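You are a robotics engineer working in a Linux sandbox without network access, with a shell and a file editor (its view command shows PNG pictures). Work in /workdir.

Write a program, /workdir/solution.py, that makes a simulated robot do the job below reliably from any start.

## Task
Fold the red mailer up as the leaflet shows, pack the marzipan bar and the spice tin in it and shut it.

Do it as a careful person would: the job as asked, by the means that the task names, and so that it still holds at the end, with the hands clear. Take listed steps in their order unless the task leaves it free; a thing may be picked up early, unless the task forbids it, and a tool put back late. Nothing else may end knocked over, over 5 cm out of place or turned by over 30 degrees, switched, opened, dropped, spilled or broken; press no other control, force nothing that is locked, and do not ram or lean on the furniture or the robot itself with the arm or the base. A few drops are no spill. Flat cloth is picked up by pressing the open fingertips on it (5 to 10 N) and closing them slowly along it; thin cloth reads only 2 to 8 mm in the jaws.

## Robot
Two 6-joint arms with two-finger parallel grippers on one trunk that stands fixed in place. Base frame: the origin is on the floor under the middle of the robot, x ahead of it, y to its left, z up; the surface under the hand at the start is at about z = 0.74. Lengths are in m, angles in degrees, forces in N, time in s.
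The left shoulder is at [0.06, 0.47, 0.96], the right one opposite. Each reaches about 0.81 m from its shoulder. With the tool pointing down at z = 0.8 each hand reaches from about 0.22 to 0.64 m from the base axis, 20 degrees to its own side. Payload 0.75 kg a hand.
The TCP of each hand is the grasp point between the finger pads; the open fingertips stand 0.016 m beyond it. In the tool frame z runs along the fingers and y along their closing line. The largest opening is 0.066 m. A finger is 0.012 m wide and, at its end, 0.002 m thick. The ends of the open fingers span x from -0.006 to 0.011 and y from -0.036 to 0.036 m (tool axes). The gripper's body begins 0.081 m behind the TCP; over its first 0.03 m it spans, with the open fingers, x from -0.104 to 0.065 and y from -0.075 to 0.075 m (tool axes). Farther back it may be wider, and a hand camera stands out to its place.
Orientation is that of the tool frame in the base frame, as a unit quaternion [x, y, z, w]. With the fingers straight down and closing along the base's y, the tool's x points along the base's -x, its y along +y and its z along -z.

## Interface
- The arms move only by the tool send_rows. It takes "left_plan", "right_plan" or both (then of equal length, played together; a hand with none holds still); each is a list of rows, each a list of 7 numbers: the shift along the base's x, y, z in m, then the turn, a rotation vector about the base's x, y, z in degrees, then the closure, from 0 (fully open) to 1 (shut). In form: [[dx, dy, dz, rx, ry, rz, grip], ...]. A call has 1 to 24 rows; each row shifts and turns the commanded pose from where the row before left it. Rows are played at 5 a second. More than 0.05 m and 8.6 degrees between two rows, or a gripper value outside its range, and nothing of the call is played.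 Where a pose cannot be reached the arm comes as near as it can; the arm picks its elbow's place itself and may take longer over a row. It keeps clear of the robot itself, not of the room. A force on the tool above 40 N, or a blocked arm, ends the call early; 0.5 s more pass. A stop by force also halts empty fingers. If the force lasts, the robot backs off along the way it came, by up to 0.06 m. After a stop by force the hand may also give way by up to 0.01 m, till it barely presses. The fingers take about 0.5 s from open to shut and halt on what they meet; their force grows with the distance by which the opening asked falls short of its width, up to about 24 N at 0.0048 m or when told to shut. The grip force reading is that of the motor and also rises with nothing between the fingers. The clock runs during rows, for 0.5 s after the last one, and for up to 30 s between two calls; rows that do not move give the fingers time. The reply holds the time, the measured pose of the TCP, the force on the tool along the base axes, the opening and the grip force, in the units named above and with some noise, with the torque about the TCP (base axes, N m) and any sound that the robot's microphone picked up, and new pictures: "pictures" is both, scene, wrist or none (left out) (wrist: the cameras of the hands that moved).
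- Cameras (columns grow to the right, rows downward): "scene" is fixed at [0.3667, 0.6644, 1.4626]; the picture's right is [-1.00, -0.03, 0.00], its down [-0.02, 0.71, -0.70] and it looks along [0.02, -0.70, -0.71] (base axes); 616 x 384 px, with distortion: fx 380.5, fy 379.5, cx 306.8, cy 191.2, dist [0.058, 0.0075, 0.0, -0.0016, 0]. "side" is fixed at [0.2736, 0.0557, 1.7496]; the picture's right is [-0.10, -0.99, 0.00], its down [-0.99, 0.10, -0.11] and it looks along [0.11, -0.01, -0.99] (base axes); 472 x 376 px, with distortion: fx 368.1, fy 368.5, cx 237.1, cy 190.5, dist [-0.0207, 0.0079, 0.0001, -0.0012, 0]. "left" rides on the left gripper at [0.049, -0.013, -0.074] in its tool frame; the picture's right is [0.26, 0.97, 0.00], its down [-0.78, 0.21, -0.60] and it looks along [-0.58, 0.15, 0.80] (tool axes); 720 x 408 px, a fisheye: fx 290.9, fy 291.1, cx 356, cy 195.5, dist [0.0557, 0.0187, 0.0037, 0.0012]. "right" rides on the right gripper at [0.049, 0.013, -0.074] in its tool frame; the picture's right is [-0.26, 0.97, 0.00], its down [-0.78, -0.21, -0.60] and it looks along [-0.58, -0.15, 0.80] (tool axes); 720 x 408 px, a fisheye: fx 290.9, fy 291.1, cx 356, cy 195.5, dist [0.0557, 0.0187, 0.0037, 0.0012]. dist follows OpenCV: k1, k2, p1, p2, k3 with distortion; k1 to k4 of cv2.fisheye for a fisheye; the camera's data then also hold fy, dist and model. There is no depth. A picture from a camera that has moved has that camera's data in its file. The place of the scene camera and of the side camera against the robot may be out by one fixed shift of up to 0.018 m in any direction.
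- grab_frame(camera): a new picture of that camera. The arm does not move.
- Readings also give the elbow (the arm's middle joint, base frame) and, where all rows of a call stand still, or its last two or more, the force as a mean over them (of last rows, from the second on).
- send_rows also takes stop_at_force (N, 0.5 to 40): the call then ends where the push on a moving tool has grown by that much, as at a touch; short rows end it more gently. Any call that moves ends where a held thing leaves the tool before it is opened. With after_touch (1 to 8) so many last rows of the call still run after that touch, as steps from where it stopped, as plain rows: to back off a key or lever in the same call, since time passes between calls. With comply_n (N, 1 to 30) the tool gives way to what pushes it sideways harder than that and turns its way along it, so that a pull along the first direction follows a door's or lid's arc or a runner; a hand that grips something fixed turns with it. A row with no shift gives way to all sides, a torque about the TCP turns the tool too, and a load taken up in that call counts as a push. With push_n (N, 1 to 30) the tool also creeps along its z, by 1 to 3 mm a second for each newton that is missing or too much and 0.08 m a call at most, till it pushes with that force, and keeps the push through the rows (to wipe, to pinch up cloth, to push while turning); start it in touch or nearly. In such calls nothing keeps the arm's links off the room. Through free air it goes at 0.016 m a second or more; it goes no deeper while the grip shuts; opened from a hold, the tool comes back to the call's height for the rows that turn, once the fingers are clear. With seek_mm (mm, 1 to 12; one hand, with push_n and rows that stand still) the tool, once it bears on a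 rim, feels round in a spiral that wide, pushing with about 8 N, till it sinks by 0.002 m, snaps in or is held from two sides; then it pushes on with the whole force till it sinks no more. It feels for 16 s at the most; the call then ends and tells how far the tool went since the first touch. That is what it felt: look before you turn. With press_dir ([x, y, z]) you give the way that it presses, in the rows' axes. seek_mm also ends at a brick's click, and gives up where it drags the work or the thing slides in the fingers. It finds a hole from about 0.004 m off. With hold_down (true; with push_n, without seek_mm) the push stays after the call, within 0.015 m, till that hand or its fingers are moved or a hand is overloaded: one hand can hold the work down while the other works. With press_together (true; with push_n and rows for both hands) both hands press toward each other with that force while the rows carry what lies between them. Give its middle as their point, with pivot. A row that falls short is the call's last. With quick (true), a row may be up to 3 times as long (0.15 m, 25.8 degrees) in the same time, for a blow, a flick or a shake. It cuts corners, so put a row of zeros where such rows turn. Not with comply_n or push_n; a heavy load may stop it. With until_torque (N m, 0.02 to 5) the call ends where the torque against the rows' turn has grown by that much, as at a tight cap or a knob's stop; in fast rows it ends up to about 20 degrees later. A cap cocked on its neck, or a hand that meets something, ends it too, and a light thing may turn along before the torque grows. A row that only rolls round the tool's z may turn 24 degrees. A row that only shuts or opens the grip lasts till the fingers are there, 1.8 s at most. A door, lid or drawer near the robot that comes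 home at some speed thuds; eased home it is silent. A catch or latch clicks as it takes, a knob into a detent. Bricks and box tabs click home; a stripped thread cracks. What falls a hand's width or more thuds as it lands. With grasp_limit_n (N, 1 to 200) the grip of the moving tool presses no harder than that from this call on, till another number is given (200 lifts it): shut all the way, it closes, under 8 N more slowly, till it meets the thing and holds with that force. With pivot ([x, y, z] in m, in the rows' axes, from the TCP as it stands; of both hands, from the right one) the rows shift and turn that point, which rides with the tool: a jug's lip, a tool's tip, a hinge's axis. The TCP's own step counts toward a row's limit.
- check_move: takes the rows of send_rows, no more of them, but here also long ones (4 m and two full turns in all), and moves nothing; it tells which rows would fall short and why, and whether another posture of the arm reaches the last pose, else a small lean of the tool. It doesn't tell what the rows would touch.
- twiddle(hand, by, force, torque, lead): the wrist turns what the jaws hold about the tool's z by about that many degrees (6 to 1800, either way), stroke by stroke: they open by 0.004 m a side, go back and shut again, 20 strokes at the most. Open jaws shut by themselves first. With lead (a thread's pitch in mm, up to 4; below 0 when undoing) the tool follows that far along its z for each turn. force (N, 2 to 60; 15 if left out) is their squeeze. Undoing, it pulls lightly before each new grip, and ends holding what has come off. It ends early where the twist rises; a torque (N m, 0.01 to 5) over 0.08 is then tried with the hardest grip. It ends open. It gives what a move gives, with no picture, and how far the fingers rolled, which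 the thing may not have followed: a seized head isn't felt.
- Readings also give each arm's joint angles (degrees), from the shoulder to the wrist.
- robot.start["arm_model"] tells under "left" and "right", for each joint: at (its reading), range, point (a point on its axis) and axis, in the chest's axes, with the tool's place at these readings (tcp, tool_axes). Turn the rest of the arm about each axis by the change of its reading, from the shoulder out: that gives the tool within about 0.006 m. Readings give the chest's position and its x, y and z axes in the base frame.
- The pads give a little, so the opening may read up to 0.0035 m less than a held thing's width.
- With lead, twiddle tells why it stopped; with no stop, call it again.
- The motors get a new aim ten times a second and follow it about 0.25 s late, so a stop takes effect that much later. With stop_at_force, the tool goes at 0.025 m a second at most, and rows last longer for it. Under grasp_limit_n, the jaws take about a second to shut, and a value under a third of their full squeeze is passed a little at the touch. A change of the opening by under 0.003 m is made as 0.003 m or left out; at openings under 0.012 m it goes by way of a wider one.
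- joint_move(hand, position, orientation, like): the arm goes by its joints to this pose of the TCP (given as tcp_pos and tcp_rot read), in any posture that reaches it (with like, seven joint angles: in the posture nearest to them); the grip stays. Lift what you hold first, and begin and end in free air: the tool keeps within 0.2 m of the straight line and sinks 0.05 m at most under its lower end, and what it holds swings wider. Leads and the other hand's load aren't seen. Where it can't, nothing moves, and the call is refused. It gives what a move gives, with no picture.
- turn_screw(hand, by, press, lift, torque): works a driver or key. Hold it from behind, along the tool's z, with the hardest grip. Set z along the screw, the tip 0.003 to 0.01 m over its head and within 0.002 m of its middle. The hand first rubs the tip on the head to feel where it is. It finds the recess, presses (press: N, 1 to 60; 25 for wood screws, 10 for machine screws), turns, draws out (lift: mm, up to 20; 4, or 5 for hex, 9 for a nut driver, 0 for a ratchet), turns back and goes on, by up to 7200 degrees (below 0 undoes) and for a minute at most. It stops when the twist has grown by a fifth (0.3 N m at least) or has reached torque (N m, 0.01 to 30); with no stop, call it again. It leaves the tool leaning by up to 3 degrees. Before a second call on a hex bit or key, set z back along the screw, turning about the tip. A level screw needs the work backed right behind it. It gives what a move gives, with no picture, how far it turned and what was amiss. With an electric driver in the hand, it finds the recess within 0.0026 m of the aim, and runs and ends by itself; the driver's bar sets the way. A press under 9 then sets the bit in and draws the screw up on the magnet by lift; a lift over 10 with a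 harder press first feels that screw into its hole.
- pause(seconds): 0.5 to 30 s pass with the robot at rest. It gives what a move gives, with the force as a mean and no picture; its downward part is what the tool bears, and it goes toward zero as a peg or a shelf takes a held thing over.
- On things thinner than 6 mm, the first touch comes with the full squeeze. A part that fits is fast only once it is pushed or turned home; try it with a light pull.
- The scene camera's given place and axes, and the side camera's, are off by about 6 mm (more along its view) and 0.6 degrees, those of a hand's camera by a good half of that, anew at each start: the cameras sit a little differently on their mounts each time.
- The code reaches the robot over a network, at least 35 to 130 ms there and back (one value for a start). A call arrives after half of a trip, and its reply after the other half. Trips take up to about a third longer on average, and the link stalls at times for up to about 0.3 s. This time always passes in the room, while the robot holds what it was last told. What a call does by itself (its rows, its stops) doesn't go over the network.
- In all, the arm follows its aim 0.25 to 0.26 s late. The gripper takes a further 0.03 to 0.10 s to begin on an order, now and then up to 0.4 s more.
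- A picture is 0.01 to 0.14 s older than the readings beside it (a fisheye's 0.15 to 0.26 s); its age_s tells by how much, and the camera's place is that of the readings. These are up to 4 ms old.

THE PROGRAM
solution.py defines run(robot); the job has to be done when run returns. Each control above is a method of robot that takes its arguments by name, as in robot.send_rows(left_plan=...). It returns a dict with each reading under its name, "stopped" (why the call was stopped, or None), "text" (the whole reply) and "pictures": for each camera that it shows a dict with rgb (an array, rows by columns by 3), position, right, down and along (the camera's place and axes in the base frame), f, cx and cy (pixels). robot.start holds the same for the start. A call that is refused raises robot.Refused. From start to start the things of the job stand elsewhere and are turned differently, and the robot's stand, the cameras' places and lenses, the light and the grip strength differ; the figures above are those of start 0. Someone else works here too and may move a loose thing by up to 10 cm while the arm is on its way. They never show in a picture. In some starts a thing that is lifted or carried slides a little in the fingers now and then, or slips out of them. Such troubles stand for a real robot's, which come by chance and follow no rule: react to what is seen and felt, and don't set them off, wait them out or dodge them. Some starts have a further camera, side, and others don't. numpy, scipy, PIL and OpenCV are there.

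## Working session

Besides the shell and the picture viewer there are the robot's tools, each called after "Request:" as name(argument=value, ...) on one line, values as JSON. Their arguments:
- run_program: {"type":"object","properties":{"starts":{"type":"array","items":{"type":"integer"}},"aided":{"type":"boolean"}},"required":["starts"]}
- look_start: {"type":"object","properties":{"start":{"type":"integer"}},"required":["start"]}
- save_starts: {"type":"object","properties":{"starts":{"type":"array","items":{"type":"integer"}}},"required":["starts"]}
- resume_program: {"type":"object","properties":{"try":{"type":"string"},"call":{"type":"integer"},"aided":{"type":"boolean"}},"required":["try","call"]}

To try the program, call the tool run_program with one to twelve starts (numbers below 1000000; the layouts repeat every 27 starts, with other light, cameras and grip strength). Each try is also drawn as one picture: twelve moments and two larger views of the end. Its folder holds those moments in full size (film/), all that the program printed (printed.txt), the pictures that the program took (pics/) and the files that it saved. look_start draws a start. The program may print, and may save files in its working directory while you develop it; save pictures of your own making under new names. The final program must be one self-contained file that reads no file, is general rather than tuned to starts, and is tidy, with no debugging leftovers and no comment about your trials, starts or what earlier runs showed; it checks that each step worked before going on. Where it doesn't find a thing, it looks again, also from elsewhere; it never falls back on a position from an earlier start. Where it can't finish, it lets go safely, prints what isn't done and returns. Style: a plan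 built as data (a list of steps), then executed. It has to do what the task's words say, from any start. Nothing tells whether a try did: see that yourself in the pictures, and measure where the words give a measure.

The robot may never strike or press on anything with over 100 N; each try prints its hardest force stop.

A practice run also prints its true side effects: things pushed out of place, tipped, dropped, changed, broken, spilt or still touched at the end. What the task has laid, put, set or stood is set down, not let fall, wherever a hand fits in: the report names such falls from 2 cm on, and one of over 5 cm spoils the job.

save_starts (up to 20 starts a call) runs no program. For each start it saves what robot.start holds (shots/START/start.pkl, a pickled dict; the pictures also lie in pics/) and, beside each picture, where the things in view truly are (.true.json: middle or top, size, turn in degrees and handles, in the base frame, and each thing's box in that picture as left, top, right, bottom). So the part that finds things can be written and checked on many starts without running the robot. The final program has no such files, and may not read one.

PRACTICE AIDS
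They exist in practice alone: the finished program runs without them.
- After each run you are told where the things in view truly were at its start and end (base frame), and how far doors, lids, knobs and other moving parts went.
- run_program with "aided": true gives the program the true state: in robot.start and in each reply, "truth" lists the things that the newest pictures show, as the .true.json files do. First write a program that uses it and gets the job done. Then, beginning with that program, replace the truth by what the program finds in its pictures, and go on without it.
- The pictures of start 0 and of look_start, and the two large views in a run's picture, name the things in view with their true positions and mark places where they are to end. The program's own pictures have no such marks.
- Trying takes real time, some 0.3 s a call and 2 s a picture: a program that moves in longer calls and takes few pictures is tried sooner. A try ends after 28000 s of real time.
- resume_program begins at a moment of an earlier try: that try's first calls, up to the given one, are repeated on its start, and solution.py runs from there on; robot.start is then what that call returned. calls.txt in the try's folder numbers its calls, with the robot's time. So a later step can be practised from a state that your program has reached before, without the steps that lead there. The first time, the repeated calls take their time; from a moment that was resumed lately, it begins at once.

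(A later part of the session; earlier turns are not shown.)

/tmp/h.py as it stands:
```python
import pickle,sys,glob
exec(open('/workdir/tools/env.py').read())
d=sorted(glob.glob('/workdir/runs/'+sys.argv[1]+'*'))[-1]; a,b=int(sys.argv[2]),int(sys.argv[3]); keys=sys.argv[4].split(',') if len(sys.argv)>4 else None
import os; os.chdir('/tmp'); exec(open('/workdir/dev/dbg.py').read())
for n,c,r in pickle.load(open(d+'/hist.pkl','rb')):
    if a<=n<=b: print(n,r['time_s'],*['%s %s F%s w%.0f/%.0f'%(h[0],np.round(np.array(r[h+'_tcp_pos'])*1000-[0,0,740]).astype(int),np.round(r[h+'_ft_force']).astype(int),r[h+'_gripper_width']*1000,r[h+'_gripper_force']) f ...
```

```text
truly, parts that move: red mailer left front ear turns from 90 (shut) to 0 (open) degrees: -0 at the start, -14.8 to 171.8 on the way, 89.9 at the end; red mailer left outer wall turns from 90 (shut) to 0 (open) degrees: -0 at the start, -0.1 to 90.6 on the way, 89.6 at the end; red mailer left wall top turns from 90 (shut) to 0 (open) degrees: 0 at the start, 0 to 104.4 on the way, 94 at the end; red mailer left inner wall turns from 90 (shut) to 0 (open) degrees: 0 at the start, -0.1 to 111.1 on the way, 85.3 at the end; red mailer front wall turns from 90 (shut) to 0 (open) degrees: 0 at the start, 0 to 142.1 on the way, 89.4 at the end; red mailer left back ear turns from 90 (shut) to 0 (open) degrees: 0 at the start, -21.8 to 166.8 on the way, 89.9 at the end; red mailer right wall top turns from 90 (shut) to 0 (open) degrees: 0 at the start, 0 to 102.1 on the way, 94 at the end; red mailer right outer wall turns from 90 (shut) to 0 (open) degrees: -0 at the start, -0 to 90.7 on the way, 89.6 at the end
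The mailer is folded, packed and shut.

start 1064: the program ran to its end; ended at 1351 s after 736 calls; force stops 0; side effects: none; picture: runs/067_start1064/film.png
truly, at the start (base frame, m): red mailer middle [0.333, 0.057, 0.741], turned -76.0 degrees; marzipan bar middle [0.473, 0.313, 0.749], turned 29.0 degrees; red mailer inside top [0.336, 0.058, 0.743], turned -76.0 degrees; spice tin middle [0.312, -0.311, 0.749], turned -137.0 degrees; red mailer left lid wing middle [0.474, 0.208, 0.741], turned to 0.0 degrees (shut 90.0, open 0.0); red mailer left back ear middle [0.387, 0.195, 0.741], turned to 0.0 degrees (shut 90.0, open 0.0); red mailer left wall top middle [0.291, 0.217, 0.741], turned to 0.0 degrees (shut 90.0, open 0.0); red mailer left inner wall middle [0.283, 0.25, 0.741], turned to 0.0 degrees (shut 90.0, open 0.0); red mailer left outer wall middle [0.3, 0.183, 0.741], turned to -0.0 degrees (shut 90.0, open 0.0); red mailer lid middle [0.502, 0.101, 0.741], turned to -0.0 degrees (shut 90.0, open 0.0); red mailer back wall middle [0.418, 0.079, 0.741], turned to -0.0 degrees (shut 90.0, open 0.0); red mailer right front ear middle [0.279, -0.08, 0.741], turned to -0.0 degrees (shut 90.0, open 0.0); red mailer tuck flap middle [0.582, 0.122, 0.741], turned to -0.0 degrees (shut 90.0, open 0.0); red mailer right wall top middle [0.374, -0.102, 0.741], turned to 0.0 degrees (shut 90.0, open 0.0); red mailer right outer wall middle [0.365, -0.069, 0.741], turned to -0.0 degrees (shut 90.0, open 0.0); red mailer right inner wall middle [0.382, -0.135, 0.741], turned to 0.0 degrees (shut 90.0, open 0.0)
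truly, at the end (base frame, m): red mailer middle [0.402, -0.002, 0.741], turned -91.0 degrees; marzipan bar middle [0.409, -0.003, 0.77], turned 89.0 degrees; red mailer inside top [0.406, -0.002, 0.743], turned -91.0 degrees; spice tin middle [0.405, -0.002, 0.752], turned 179.0 degrees; red mailer right wall top middle [0.4, -0.097, 0.804], turned to 94.0 degrees (shut 90.0, open 0.0); red mailer left wall top middle [0.404, 0.093, 0.804], turned to 93.4 degrees (shut 90.0, open 0.0); red mailer right outer wall middle [0.4, -0.101, 0.773], turned to 89.6 degrees (shut 90.0, open 0.0); red mailer left outer wall middle [0.404, 0.096, 0.773], turned to 89.6 degrees (shut 90.0, open 0.0); red mailer right front ear middle [0.368, -0.097, 0.772], turned to 89.5 degrees (shut 90.0, open 0.0); red mailer right back ear middle [0.431, -0.098, 0.771], turned to 89.5 degrees (shut 90.0, open 0.0); red mailer right inner wall middle [0.4, -0.094, 0.773], turned to 85.3 degrees (shut 90.0, open 0.0); red mailer left front ear middle [0.372, 0.094, 0.772], turned to 89.5 degrees (shut 90.0, open 0.0); red mailer right lid wing middle [0.401, -0.087, 0.779], turned to 95.5 degrees (shut 90.0, open 0.0); red mailer left back ear middle [0.435, 0.092, 0.771], turned to 89.5 degrees (shut 90.0, open 0.0); red mailer left inner wall middle [0.404, 0.089, 0.773], turned to 85.9 degrees (shut 90.0, open 0.0); red mailer left lid wing middle [0.405, 0.084, 0.779], turned to 91.0 degrees (shut 90.0, open 0.0)
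truly, parts that move: red mailer left lid wing turns from 90 (shut) to 0 (open) degrees: 0 at the start, 0 to 155.8 on the way, 91 at the end; red mailer left back ear turns from 90 (shut) to 0 (open) degrees: 0 at the start, -21 to 162.8 on the way, 89.5 at the end; red mailer left wall top turns from 90 (shut) to 0 (open) degrees: 0 at the start, 0 to 107.1 on the way, 93.4 at the end; red mailer left inner wall turns from 90 (shut) to 0 (open) degrees: 0 at the start, -0.1 to 111.4 on the way, 85.9 at the end; red mailer left outer wall turns from 90 (shut) to 0 (open) degrees: -0 at the start, -0.1 to 90.4 on the way, 89.6 at the end; red mailer lid turns from 90 (shut) to 0 (open) degrees: -0 at the start, -5.2 to 91.3 on the way, 91.3 at the end; red mailer back wall turns from 90 (shut) to 0 (open) degrees: -0 at the start, -0 to 145.3 on the way, 91.2 at the end; red mailer right front ear turns from 90 (shut) to 0 (open) degrees: -0 at the start, -15.3 to 164.4 on the way, 89.5 at the end
The mailer is folded, packed and shut.
```

```bash
cd /workdir; ls; wc -l src/*.py; cat runs/067_start1050/log.txt | tail -60
```

```text
__pycache__
backup
dev
out
pics
runs
shots
solution.py
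src
start0
tools
  141 src/a_geom.py
  131 src/b_card.py
  309 src/c_track.py
  193 src/d_find.py
  309 src/e_rig.py
  213 src/f_work.py
  357 src/g_fold.py
  139 src/h_pack.py
  120 src/i_plan.py
 1912 total
    fit False 64 554 [339.5 150.4 -11.0]
    fit False 64 554 [339.5 150.4 -11.0]
    fit False 40 384 [311.6 156.5 -48.9]
    fit False 40 384 [311.6 156.5 -48.9]
    renew 739 right [0.1 -0.0 0.5 2.9 0.4 -3.2] -> [0.2 -0.5 0.6 1.4 0.1 -1.4]
    fit False 230 1272 [332.1 145.7 3.7]
    fit False 230 1272 [332.1 145.7 3.7]
    fit False 219 1142 [322.7 153.6 -35.7]
    fit False 219 1142 [322.7 153.6 -35.7]
    fit False 245 1400 [335.6 144.8 3.3]
    fit False 245 1400 [335.6 144.8 3.3]
    fit False 182 1171 [311.7 161.0 -43.0]
    fit False 182 1171 [311.7 161.0 -43.0]
  AMISS ['the mailer is not where it was', 'the mailer cannot be made out']
STEP 19 bend the tuck flap call 749 t 1540.8
    approach 754 10 83
    fit False 46 476 [308.2 167.9 -56.9]
    fit False 46 476 [308.2 167.9 -56.9]
    fit False 43 390 [313.8 158.5 -46.4]
    fit False 43 390 [313.8 158.5 -46.4]
    fit False 206 1316 [329.6 145.7 6.0]
    fit False 206 1316 [329.6 145.7 6.0]
    fit False 145 1114 [315.5 157.4 -43.7]
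    fit False 145 1114 [315.5 157.4 -43.7]
    fit False 248 1330 [331.9 145.0 3.5]
    fit False 248 1330 [331.9 145.0 3.5]
    fit False 175 1182 [310.7 161.4 -46.7]
    fit False 175 1182 [310.7 161.4 -46.7]
  AMISS ['the mailer is not where it was', 'the mailer cannot be made out']
STEP 19 bend the tuck flap call 777 t 1661.2
    approach 782 9 80
    fit False 84 598 [326.7 142.0 -21.0]
    fit False 84 598 [326.7 142.0 -21.0]
    fit False 45 356 [316.1 160.5 -50.3]
    fit False 45 356 [316.1 160.5 -50.3]
    fit False 252 1320 [332.1 145.1 3.7]
    fit False 252 1320 [332.1 145.1 3.7]
    fit False 261 1155 [322.2 155.0 -33.9]
    fit False 261 1155 [322.2 155.0 -33.9]
    fit False 207 1310 [328.5 144.6 6.4]
    fit False 207 1310 [328.5 144.6 6.4]
    fit False 157 1129 [316.5 157.2 -42.1]
    fit False 157 1129 [316.5 157.2 -42.1]
  AMISS ['the mailer is not where it was', 'the mailer cannot be made out']
STEP 19 bend the tuck flap call 805 t 1777.3
    approach 810 11 116
    fit False 139 685 [343.6 139.9 -3.8]
    fit False 139 685 [343.6 139.9 -3.8]
    fit False 37 421 [307.7 153.0 -68.2]
    fit False 37 421 [307.7 153.0 -68.2]
    fit False 200 1305 [326.1 144.6 7.9]
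    fit False 200 1305 [326.1 144.6 7.9]
    fit False 145 1116 [313.8 159.9 -43.7]
    fit False 145 1116 [313.8 159.9 -43.7]
    fit False 246 1347 [332.3 145.5 3.5]
    fit False 246 1347 [332.3 145.5 3.5]
    fit False 173 1167 [317.0 155.3 -39.3]
    fit False 173 1167 [317.0 155.3 -39.3]
  AMISS ['the mailer is not where it was', 'the mailer cannot be made out']
END 833 1896.8 (284,58,798 y56 t90) B=90.5 F=91.0 Lbe=89.5 Lfe=89.5 Li=100.4 Lo=89.7 Lt=78.8 Lw=75.7 Rt=82.8 Rw=76.7 lid=-0.7 tuck=29.6
```

```bash
cd /workdir; cat src/g_fold.py
```

```text
# ---------------------------------------------------------------- folding

def open_wing(rig, holder_spot):
    """Lifts the flat left wing by a fingertip's friction on its edge till it stays open; gives the table's height."""
    hinge, width = shift([186, 87, 0]), 52.2

    def at(y, z, force=(0, 0, 0)):
        return rig.aim('left', hinge @ stance([0, y, z], -90, 76, below=33), FULL_OPENING, force)

    def arc(angle, radius, push):
        return at(radius * cos(angle), table + radius * sin(angle), -push * heading(90, -angle))

    def tip():
        return apply(inverse(rig.estimate.box @ hinge) @ rig.tool('left'), LOWER)

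    views = approach(rig, {'left': at(width + 8, 50), 'right': above(rig.aim('right', holder_spot))})
    rig.estimate.update(views, (8, 5, 4, 3))
    hold(rig, 'right', rig.aim('right', holder_spot), 12)
    for gap, lift in ((3.5, 48), (6.5, 42), (5, 42)):
        rig.follow({'left': [at(width + gap + 0.5, 6)]}, pace=10)
        rig.settle(['left'])
        rig.follow({'left': [at(width + gap, 0.5), at(width + gap, 0.5, -3 * Z)]}, pace=3)
        table = tip()[2]
        rig.follow({'left': [at(width, table, (0, -6.5, -1.5))] * 2}, pace=1)
        radius = tip()[1]
        rig.follow({'left': [arc(angle, radius, 6.5) for angle in np.linspace(0, lift, 8)]})
        out, up = tip()[1:] - [0, table]
        angle = np.arctan2(up, out) / RAD
        rig.follow({'left': [arc(angle * 0.7, radius, 3), arc(angle * 0.6, radius + 10, 0)]})
        if out > width * cos(lift) - 7:
            return table
        rig.follow({'left': [at(width + 12, 25)]}, pace=10)
    raise Trouble("the finger slips off the wing's edge")


def behind_back(rig, wall, reach, y, turn, rise):
    """The open left hand with its lower finger behind the back wall or the lid, so far from the floor."""
    up, out = heading(0, -wall), heading(0, 90 - wall)
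    away = cos(rise) * (cos(turn) * Y + sin(turn) * out) + sin(rise) * up
    return rig.aim('left', tool_at(on('back', [56.5 + reach, y, 0], {'back': wall}), -away, -up, LOWER), FULL_OPENING)


def raise_back(rig):
    """Gets a finger under the left wing, and with it swings the lid and the back wall up."""
    def low(y, z):
        return rig.aim('left', stance([186, y, table + z], -90, 35, below=33), FULL_OPENING)

    angles, table, spot = rig.estimate.angles, 0.5, resting(-32, 44, -71, 46, -105)
    if angles['back'] < 10 and angles['left wing'] < 18:
        table = open_wing(rig, resting(175, 45, -60, 55, -65))
        rig.follow({'left': [low(149, 12)]})
        shift_hold(rig, rig.aim('right', spot), 17, 25)
    else:
        approach(rig, {'left': low(170, 40), 'right': above(rig.aim('right', spot))})
        hold(rig, 'right', rig.aim('right', spot), 17)
    rig.follow({'left': [low(149, 8), low(143, 4)]})
    rig.settle(['left'])
    rig.drive({'left': [low(128, 3.5)]}, 4, pace=3)
    way = [behind_back(rig, *key) for key in (
        (3, 125, 112, -35, 0), (8, 110, 84, -32, 0), (20, 88, 80, -25, 5), (45, 80, 80, -10, 12), (70, 78, 80, 3, 18),
        (90, 72, 80, 14, 20), (109, 68, 80, 31, 22))]
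    rig.drive({'left': way}, 10, pace=7)
    rig.drive({'left': way[-2:-4:-1]}, 10, pace=10)
    rig.follow({'left': [behind_back(rig, *key) for key in (
        (44, 80, 80, -8, 12), (44, 80, 160, -8, 12), (60, 120, 200, -10, 30))]}, pace=10)
    lift_off(rig, ['right'], 40)


def fold_back(rig):
    """Folds the back wall far over the floor, so that it springs back to about upright."""
    entry = min(44, rig.estimate.angles['back'] - 6)
    spot = rig.aim('right', resting(-38, -10, -5, 46, 66))
    approach(rig, {'right': moved(spot, 40 * Z), 'left': behind_back(rig, 50, 100, 200, -5, 20)})
    hold(rig, 'right', spot, 17)
    rig.follow({'left': [behind_back(rig, entry, 74, 160, -6, 14), behind_back(rig, entry, 70, 80, -6, 14)]}, pace=10)
    way = [behind_back(rig, *key) for key in (
        (54, 68, 80, -6, 14), (70, 64, 80, 3, 18), (90, 62, 80, 18, 22), (105, 61, 80, 32, 22), (124, 58, 78, 48, 22),
        (135, 56, 76, 60, 20), (143, 55, 76, 66, 15))]
    rig.drive({'left': way[:5]}, 16, pace=7)
    rig.drive({'left': way[3::-1]}, 16, pace=12)
    shift_hold(rig, rig.aim('right', resting(-106, -20, -20, 44, 60)), 14, 12)
    rig.drive({'left': way[1:]}, 8, pace=8)
    overfold(rig, 'left', way[-1], [-4, 0, -9])
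    rig.follow({'left': way[4:1:-1]}, pace=12)
    rig.follow({'left': [behind_back(rig, 64, 64, 80, 0, 18), behind_back(rig, 64, 90, 170, 0, 18)]}, pace=10)
    lift_off(rig, ['right'], 40)


def get_under(rig, hand, low, edge, depth, tilt):
    """The other hand tips the mailer back by its lid while a finger goes under a panel that lies flat.

    low(reach, height) is that finger's aim; the panel ends at the reach of its edge."""
    helper, angles = other(hand), rig.estimate.angles
    give = max(0, angles['back'] - 71) if angles['right outer'] < 60 else 0

    def at_lid(turn, off=0):
        point = on('lid', [195, 25, CARD + off], angles)
        return rig.aim(helper, stance(apply(spin(Y * turn, 57 * X), point), -30, 52, -20))

    turn = tilt + give
    approach(rig, {helper: at_lid(0, 45), hand: low(edge + 20, 35)})
    rig.follow({helper: [at_lid(0, 8), at_lid(0), at_lid(turn / 2), at_lid(turn)],
                hand: [low(edge + 12, 10), low(edge + 8, 4.5)]}, pace=7)
    rig.settle([hand])
    rig.follow({hand: [low(edge - depth * (1 + rig.failures / 4), 3.5)]}, pace=4)
    rig.follow({helper: [at_lid(turn / 2), at_lid(0), at_lid(0, 45)]}, pace=8)
    rig.estimate.expect('back', angles['back'] - give, 3)


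def fold_front(rig):
    """Folds the front wall far over the floor with a finger behind it, so that it springs back to about upright."""
    def low(reach, z):
        return rig.aim('right', stance([-56.5 - reach, -18, z], -5, 54, 90, 33), FULL_OPENING)

    def at(wall, reach, dip=52):
        point = on('front', [-56.5 - reach, -18, 0], {'front': wall})
        return rig.aim('right', stance(point, -5, dip, 90, 22), 44)

    wall, spot = rig.estimate.angles['front'], rig.aim('left', resting(28, 77, -85, 42.5, 120))
    if wall < 25:
        get_under(rig, 'right', low, 60, 22, 11)
        rig.swing({'left': above(spot, 90)})
        hold(rig, 'left', spot, 16)
    else:
        approach(rig, {'left': above(spot, 90), 'right': above(at(wall - 20, 75), 50)})
        hold(rig, 'left', spot, 16)
        rig.follow({'right': [at(wall - 20, 75), at(wall - 20, 50)]})
    way = [at(*key) for key in ((20, 47), (45, 48), (70, 51), (95, 52), (120, 52, 54), (140, 52, 56), (144, 52, 58))
           if key[0] > wall]
    rig.drive({'right': way}, 8, pace=7)
    overfold(rig, 'right', way[-1], [5, 0, -10])
    rig.follow({'right': [at(140, 52, 56), at(120, 52, 54), at(95, 52)]}, pace=12)
    rig.follow({'right': [at(64, 52), moved(at(64, 52), [-20, 0, 50])]}, pace=10)
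    release(rig, by=70)


def fold_ear(rig, hand, wall):
    """Folds an ear far in with the shut fingers, so that it springs back to about square."""
    ear, way, angles = f'left {wall} ear', 1 if wall == 'back' else -1, rig.estimate.angles

    def at(angle, turn, lean=0, dip=42, out=38, up=22, off=1.5):
        point = on(ear, [way * (56.5 + up), 95 + out, -off], {wall: angles[wall] + lean, ear: angle})
        return rig.aim(hand, stance(point, -90 + way * turn, dip, 90))

    angle = min(0, angles[f'{hand} {wall} ear'])
    start = at(angle, angle - 6, out=36, off=32) if wall == 'back' else at(angle, max(angle, -12), out=36, off=24)
    rig.swing({hand: above(start, 60)})
    rig.follow({hand: [start]}, pace=12)
    keys = ((25, -2 - 2 * way, 4), (55, 0, 4), (90, 4, 0), (120, 8, -3), (140, 11, -6), (156, 15, -9), (156, 15, -9))
    rig.drive({hand: [at(*key) for key in keys]}, 8, pace=7)
    rig.call('pause', seconds=6)
    free = at(76, 0, dip=44, up=24)
    rig.follow({hand: [at(*keys[3]), free, beside(rig, hand, free, [0, 30, 40])]}, pace=10)
    rig.estimate.expect(f'{hand} {wall} ear', 96, 5)


def fold_ears(rig, hand):
    spot = rig.aim(other(hand), resting(14, 30, -48, 71, -143))
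    approach(rig, {other(hand): above(spot, 90), hand: rig.aim(hand, stance([0, 190, 90], -90, 45, 90))})
    hold(rig, other(hand), spot, 13)
    for wall in ('back', 'front'):
        if rig.estimate.angles[f'{hand} {wall} ear'] < 85:
            fold_ear(rig, hand, wall)
    release(rig)


def under_side(rig, hand, outer, knee, reach, x, dip=43):
    """The shut fingers under a side's inner wall, so far from its crease."""
    return rig.aim(hand, stance(on('left inner', [x, 168 + reach, -1.5], rolled('left', outer, knee)), -90, dip))


def lift_side(rig, hand):
    """Gets a finger under a flat side and bends it up, so that it stays raised."""
    def low(y, z):
        return rig.aim(hand, stance([-25, y, z], -90, 43))

    get_under(rig, hand, low, 228, 8, 17)
    spot = rig.aim(other(hand), resting(-9, -82, -78, 60, 187))
    rig.swing({other(hand): above(spot, 130)})
    hold(rig, other(hand), spot, 14)
    rig.drive({hand: [under_side(rig, hand, *key) for key in (
        (3, 10, 48, -25), (12, 25, 45, -25), (24, 45, 42, -15), (48, 55, 42, -10))]}, 8, pace=7)
    free = under_side(rig, hand, 12, 16, 46, -15)
    rig.follow({hand: [under_side(rig, hand, 28, 30, 44, -12), free, beside(rig, hand, free, [0, 35, 5]),
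                       beside(rig, hand, free, [0, 55, 60])]}, pace=10)
    release(rig, 5, 100)


def bend_knee(rig, hand):
    """Pinches a side's inner wall and bends it over, while the table keeps its outer wall back."""
    def at(outer, knee, opening=0, out=0):
        wall = fold_up(rolled('left', outer, knee))['left inner']
        return rig.aim(hand, wall @ tool_at([-41, 204, CARD / 2], heading(-77, 0)) @ shift(-out * Z), opening)

    start = rig.estimate.angles[hand + ' outer'], bend_of(rig.estimate.angles, hand + ' knee')
    approach(rig, {hand: at(*start, 50, 60)})
    rig.follow({hand: [at(*start, 50)]}, pace=10)
    rig.settle([hand])
    if rig.grip(hand, 0, grasp_limit_n=200) < 0.5:
        raise Trouble('the fingers have not found the inner wall')
    keys = (8, 40), (5, 55), (3, 70), (3, 85), (3, 100), (3, 112), (3, 119 + 3 * rig.failures)
    rig.drive({hand: [at(*key) for key in keys if key[1] > start[1]]}, 5, pace=4)
    rig.call('pause', seconds=10)
    rig.follow({hand: [at(5, 104), at(8, 87), at(10, 70)]})
    rig.grip(hand, 60)
    rig.follow({hand: [at(10, 70, 60, 60)]}, pace=10)


MIDDLE = resting(9, 30, -42, 65, -135)


def stand_walls(rig):
    """Pushes the back and the front wall upright, so that the ears' top edges lie level for the side to roll over."""
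    def at_wing(wall):
        point = on('left wing', [190, 112, -1.5], {'back': wall, 'left wing': angles['right wing']})
        return rig.aim('right', stance(point, -105, 25))

    def at_front(wall):
        return rig.aim('right', stance(on('front', [-108, 55, -1.5], {'front': wall}), -50, 70, -46))

    angles, spot = rig.estimate.angles, rig.aim('left', MIDDLE)
    approach(rig, {'left': above(spot, 90), 'right': rig.aim('right', stance([0, 230, 130], -90, 45))})
    hold(rig, 'left', spot, 14)
    rig.swing({'right': above(at_wing(60), 50)})
    rig.follow({'right': [*map(at_wing, (60, 75, 85, 91, 80)), above(at_wing(75))]}, pace=8)
    rig.estimate.expect('back', 88, 3)
    rig.swing({'right': rig.aim('right', stance([-40, 170, 130], -60, 55, -70))})
    rig.swing({'right': above(at_front(52), 50)})
    rig.follow({'right': [*map(at_front, (52, 75, 85, 95, 75)), above(at_front(70), 60)]})
    release(rig)


def roll_side(rig, hand):
    """Rolls a side up and over the ears between the two fingers of one hand, and locks it."""
    def straddle(outer, knee, up, reach, off=0):
        angles = rolled('left', outer, knee)
        low, high = on('left outer', [-8, 98.3 + up, -off], angles), on('left inner', [-8, 168 + reach, -0.5], angles)
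        low[2] = max(low[2], 3)
        across, middle = unit(low - high), (low + high) / 2
        dip = np.arctan2(across[1], -across[2]) / RAD
        pose = spin(-across * np.interp(dip, (42, 72), (0, 23)), middle) @ stance(middle, -90, dip)
        return rig.aim(hand, pose, min(FULL_OPENING, np.linalg.norm(low - high)))

    spot, start = rig.aim(other(hand), MIDDLE), beside(rig, hand, straddle(26, 110, 60, 43, 16), [0, 72, 0])
    approach(rig, {other(hand): above(spot, 90), hand: above(start)})
    hold(rig, other(hand), spot, 14)
    rig.follow({hand: [start]}, pace=10)
    rig.settle([hand])
    for key in ((26, 110, 60, 43, 16), (38, 106, 54, 42, 2), (60, 88, 55, 43), (80, 72, 55, 44), (89, 68, 55, 44),
                (90, 95, 50, 45), (90, 120, 35, 45), (90, 145, 24, 45), (90, 165, 19, 45)):
        rig.drive({hand: [straddle(*key)]}, 8, pace=6)
    lift_off(rig, [other(hand)], 10)
    rig.follow({other(hand): [beside(rig, other(hand), above(spot, 90), 30 * Y)]}, pace=15)
    lock_side(rig, hand, straddle(90, 180, 18, 45))


def lock_side(rig, hand, pinch):
    """Pinches a rolled side together and pushes it down till its tabs click into the floor."""
    def at(opening, lean=0, inward=0, push=0):
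        turn = spin(rig.estimate.box[:3, 0] * lean * (1 if hand == 'left' else -1), apply(pinch.pose, TIP))
        return moved(beside(rig, hand, Aim(turn @ pinch.pose, opening), [0, -inward, -3]), force=-push * Z)

    clicks = rig.clicks
    for _ in range(3):
        rig.follow({hand: [at(22, 8, 5)] * 2}, pace=3)
        rig.follow({hand: [at(0, 8)] * 3}, grasp_limit_n=200)
        rig.follow({hand: [at(0)] * 2}, pace=3)
        if rig.width[hand] > 12:
            continue
        rig.follow({hand: [at(7)] * 2})
        for push in (6, 11, 16):
            if rig.clicks == clicks:
                rig.follow({hand: [at(7, push=push)] * 3})
        rig.follow({hand: [at(7)] * 2})
        if rig.clicks > clicks:
            break
    rig.grip(hand, 30)
    rig.follow({hand: [above(at(30), 110)]}, pace=12)
    rig.trail = {hand: [] for hand in HANDS}
    if rig.clicks == clicks:
        raise Trouble("the side's tabs have not clicked home")


def fold_wing(rig, hand):
    """Folds a wing of the lid far in with the shut fingers, so that it springs back to about square."""
    def at(wing, lid, azimuth, off=1.5):
        point = on('left wing', [183.7, 127, -off], {'back': back, 'lid': lid, 'left wing': wing})
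        return rig.aim(hand, stance(point, azimuth, 14, 90))

    back, spot = rig.estimate.angles['back'], rig.aim(other(hand), resting(-30, -98, -80, 43, 66, RIM - 0.5))
    start = at(0, -3, -108, 22)
    approach(rig, {other(hand): moved(spot, 60 * Z), hand: moved(above(start), 30 * Z)})
    hold(rig, other(hand), spot, 13)
    rig.follow({hand: [above(start, 50), start]}, pace=12)
    way = [at(*key) for key in ((5, 2, -108), (25, 10, -104), (55, 10, -98), (90, 3, -90), (120, -4, -80),
                                (140, -7, -74), (156, -7, -70), (156, -7, -70))]
    for aim in way:
        rig.drive({hand: [aim]}, 7, pace=7)
    rig.call('pause', seconds=6)
    rig.follow({hand: [way[4], way[3], at(72, 0, -90), above(at(72, 0, -90), 60)]}, pace=10)
    lift_off(rig, [other(hand)], 50)


WALL_TOP = resting(-25, 95, -90, 47, -90, RIM)


def fold_tuck(rig):
    """Pinches the tuck flap and bends it square, so that it springs back to about half of that."""
    def at(tuck, opening, out=0, lid=0):
        flap = fold_up({'back': angles['back'], 'lid': lid, 'tuck': tuck})['tuck']
        return rig.aim('right', flap @ tool_at([256, 57, CARD / 2], -heading(21, 0), -X) @ shift(-out * Z), opening)

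    angles, spot = rig.estimate.angles, rig.aim('left', WALL_TOP)
    approach(rig, {'left': moved(spot, 50 * Z), 'right': at(angles['tuck'], 60, 55, angles['lid'])})
    hold(rig, 'left', spot, 12)
    rig.follow({'right': [at(angles['tuck'], 60, 0, angles['lid'])]}, pace=10)
    rig.settle(['right'])
    rig.grip('right', 0, grasp_limit_n=200)
    rig.follow({'right': [at(tuck, 0) for tuck in (15, 30, 45, 60, 75, 92) if tuck > angles['tuck']]}, pace=5)
    rig.call('pause', seconds=3)
    rig.follow({'right': [at(70, 0), at(48, 0)]})
    rig.grip('right', 50)
    rig.follow({'right': [at(48, 50, 70)]}, pace=10)
    lift_off(rig, ['left'], 50)


def shut_lid(rig):
    """With one finger on the lid and one on the tuck flap, leads the flap in behind the front wall and presses home."""
    def at(lid, tuck, turn=0, opening=None, off=0):
        state = {'back': angles['back'], 'lid': lid, 'tuck': tuck}
        top, front = on('lid', [202.7, 22, 0], state), on('tuck', [264, 22, 0], state)
        across, lean = apply(spin(Y * turn), unit(top - front)), np.interp(lid, (0, 55), (62, 56))
        into = np.cross(across, Y) * -np.sign(across[0])
        opening = opening or np.linalg.norm(top - front)
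        pose = tool_at(top - across * opening / 2 - into * (off + 5 * sin(lean)), into * cos(lean) - Y * sin(lean),
                       -Y * cos(lean) - into * sin(lean))
        return rig.aim('right', pose, min(FULL_OPENING, opening))

    angles, spot = rig.estimate.angles, rig.aim('left', WALL_TOP)
    lid, tuck = angles['lid'], angles['tuck']
    approach(rig, {'left': moved(spot, 50 * Z), 'right': above(at(lid, tuck, 0, FULL_OPENING, 8), 75)})
    hold(rig, 'left', spot, 12)
    rig.follow({'right': [at(lid, tuck, 0, FULL_OPENING, 6)]}, pace=10)
    rig.settle(['right'])
    bent = 116 + 3 * rig.failures
    for key in zip(np.linspace(lid, min(lid + 18, 57), 6)[1:], np.linspace(tuck, bent, 6)[1:]):
        rig.drive({'right': [at(*key)]}, 4, pace=4)
    rig.drive({'right': [at(angle, bent) for angle in (30, 40, 50, 58, 64) if angle > key[0]]}, 3, pace=5)
    rig.drive({'right': [at(69, 113, 6), at(73, 108, 28), at(74, 106, 32, FULL_OPENING)]}, 3, pace=4)
    rig.drive({'right': [at(80, 98, 34, FULL_OPENING), at(90, 90, 36, FULL_OPENING)]}, 8, pace=4)
    shut = rig.aimed('right')
    rig.follow({'right': [moved(shut, force=-8 * Z)] * 2})
    rig.call('pause', seconds=8)
    rig.follow({'right': [shut, moved(shut, 60 * Z)]}, pace=8)
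    lift_off(rig, ['left'], 60)
```

```bash
cd /workdir; grep -n "STEP\|AMISS\|TROUBLE" runs/067_start1050/log.txt | head -60; awk '/STEP 17/,/AMISS/' runs/067_start1050/log.txt | head -80; cat tools/step.sh; cat tools/h.py
```

```text
1:STEP 0 find the blank call 0 t 0.0
3:STEP 1 set the spice tin aside call 14 t 18.4
9:STEP 2 set the marzipan bar aside call 33 t 50.3
15:STEP 3 raise the back wall call 51 t 79.8
18:STEP 4 fold the back wall up call 116 t 187.2
21:STEP 5 fold the front wall up call 183 t 308.7
23:STEP 6 fold the right ears in call 219 t 390.5
26:STEP 7 fold the left ears in call 273 t 486.2
29:STEP 8 lift the right side call 324 t 578.0
31:STEP 9 bend the right side at its top call 350 t 632.5
35:STEP 10 stand both walls upright call 391 t 719.8
37:STEP 11 roll the right side in and lock it call 411 t 773.4
40:STEP 12 lift the left side call 451 t 836.0
42:STEP 13 bend the left side at its top call 476 t 891.3
45:STEP 14 roll the left side in and lock it call 502 t 943.0
48:STEP 15 pack the spice tin call 543 t 1007.2
55:STEP 16 pack the marzipan bar call 577 t 1077.9
62:STEP 17 fold the left wing in call 610 t 1144.7
65:STEP 18 fold the right wing in call 654 t 1228.8
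67:STEP 19 bend the tuck flap call 683 t 1287.4
80:  AMISS ['the mailer cannot be made out']
81:STEP 19 bend the tuck flap call 720 t 1425.0
96:  AMISS ['the mailer is not where it was', 'the mailer cannot be made out']
97:STEP 19 bend the tuck flap call 749 t 1540.8
111:  AMISS ['the mailer is not where it was', 'the mailer cannot be made out']
112:STEP 19 bend the tuck flap call 777 t 1661.2
126:  AMISS ['the mailer is not where it was', 'the mailer cannot be made out']
127:STEP 19 bend the tuck flap call 805 t 1777.3
141:  AMISS ['the mailer is not where it was', 'the mailer cannot be made out']
STEP 17 fold the left wing in call 610 t 1144.7
  survey 625 place [403.2 -1.0 -2.1] err [-4.8 5.0 -0.1] t0 B=90/? Lt=88/81 Li=91/98 Ri=91/98
  survey 654 place [403.6 -0.4 -2.2] err [-3.4 4.6 -0.2] t0 lid=-2/? Lw=95/94 Ri=91/98
STEP 18 fold the right wing in call 654 t 1228.8
  survey 683 place [402.9 -5.5 -0.5] err [-4.1 5.5 0.5] t0 lid=-2/? Rw=94/95
STEP 19 bend the tuck flap call 683 t 1287.4
    fit False 41 748 [410.4 159.9 -56.1]
    fit False 84 649 [417.4 162.0 -69.8]
    fit False 106 552 [419.8 146.5 117.3]
    fit False 93 673 [426.4 128.7 119.2]
    fit False 147 1532 [392.9 125.9 52.7]
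    fit False 127 1541 [391.3 125.5 54.1]
    fit False 92 1546 [391.3 114.4 58.9]
    fit False 82 1422 [389.9 109.3 71.3]
    fit False 173 1528 [383.7 143.6 11.1]
    fit False 85 1562 [380.6 148.9 0.3]
    fit False 162 1506 [386.2 142.1 11.0]
    fit False 177 1489 [387.1 144.5 8.8]
  AMISS ['the mailer cannot be made out']
#!/bin/sh
# step.sh RUN_START STEP count keys hands [nth] [skip]
cd /workdir; d=runs/$(echo $1 | sed 's/_/_start/'); n=$(grep "^STEP $2 " $d/log.txt | sed -n "${6:-1}p" | sed 's/.*call \([0-9]*\).*/\1/')
grep -B1 "^STEP $2 .*call $n " $d/log.txt | head -1 | cut -c1-170
python3 tools/h.py $1 $((n+1+${7:-0})) $((n+$3)) $4 $5 | grep -v "survey\|settle" | sed -E 's/ [a-z_]+:[0-9]+>(follow|drive):[0-9]+/ \1/; s/ [a-z_]+:[0-9]+>([a-z_]+):[^ ]*/ \1/; s/ w0//g; s/\.[0-9]//g' | cut -c1-170
# h.py RUN a b keys hands
import pickle,sys,glob
exec(open('/workdir/tools/env.py').read())
np.set_printoptions(formatter={'float':lambda v:'%.0f'%v})
a,b=int(sys.argv[2]),int(sys.argv[3]); keys=sys.argv[4].split(',') if len(sys.argv)>4 else None; hs=sys.argv[5] if len(sys.argv)>5 else 'lr'
for n,k,step,where,tips,place,c,r in history(sys.argv[1]):
    if a<=n<=b and k!='grab_frame': print(n,'>'.join(w for w in where if w.split(':')[0] not in('call','send','_attempt','attempt'))[:44],*['%s%s m%s w%.0f'%(h[0],tips[h][0],tips[h][0]-tips[h][1],r[h+'_gripper_width']*1000) for h in HANDS if h[0] in hs],tr(r,keys))
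```

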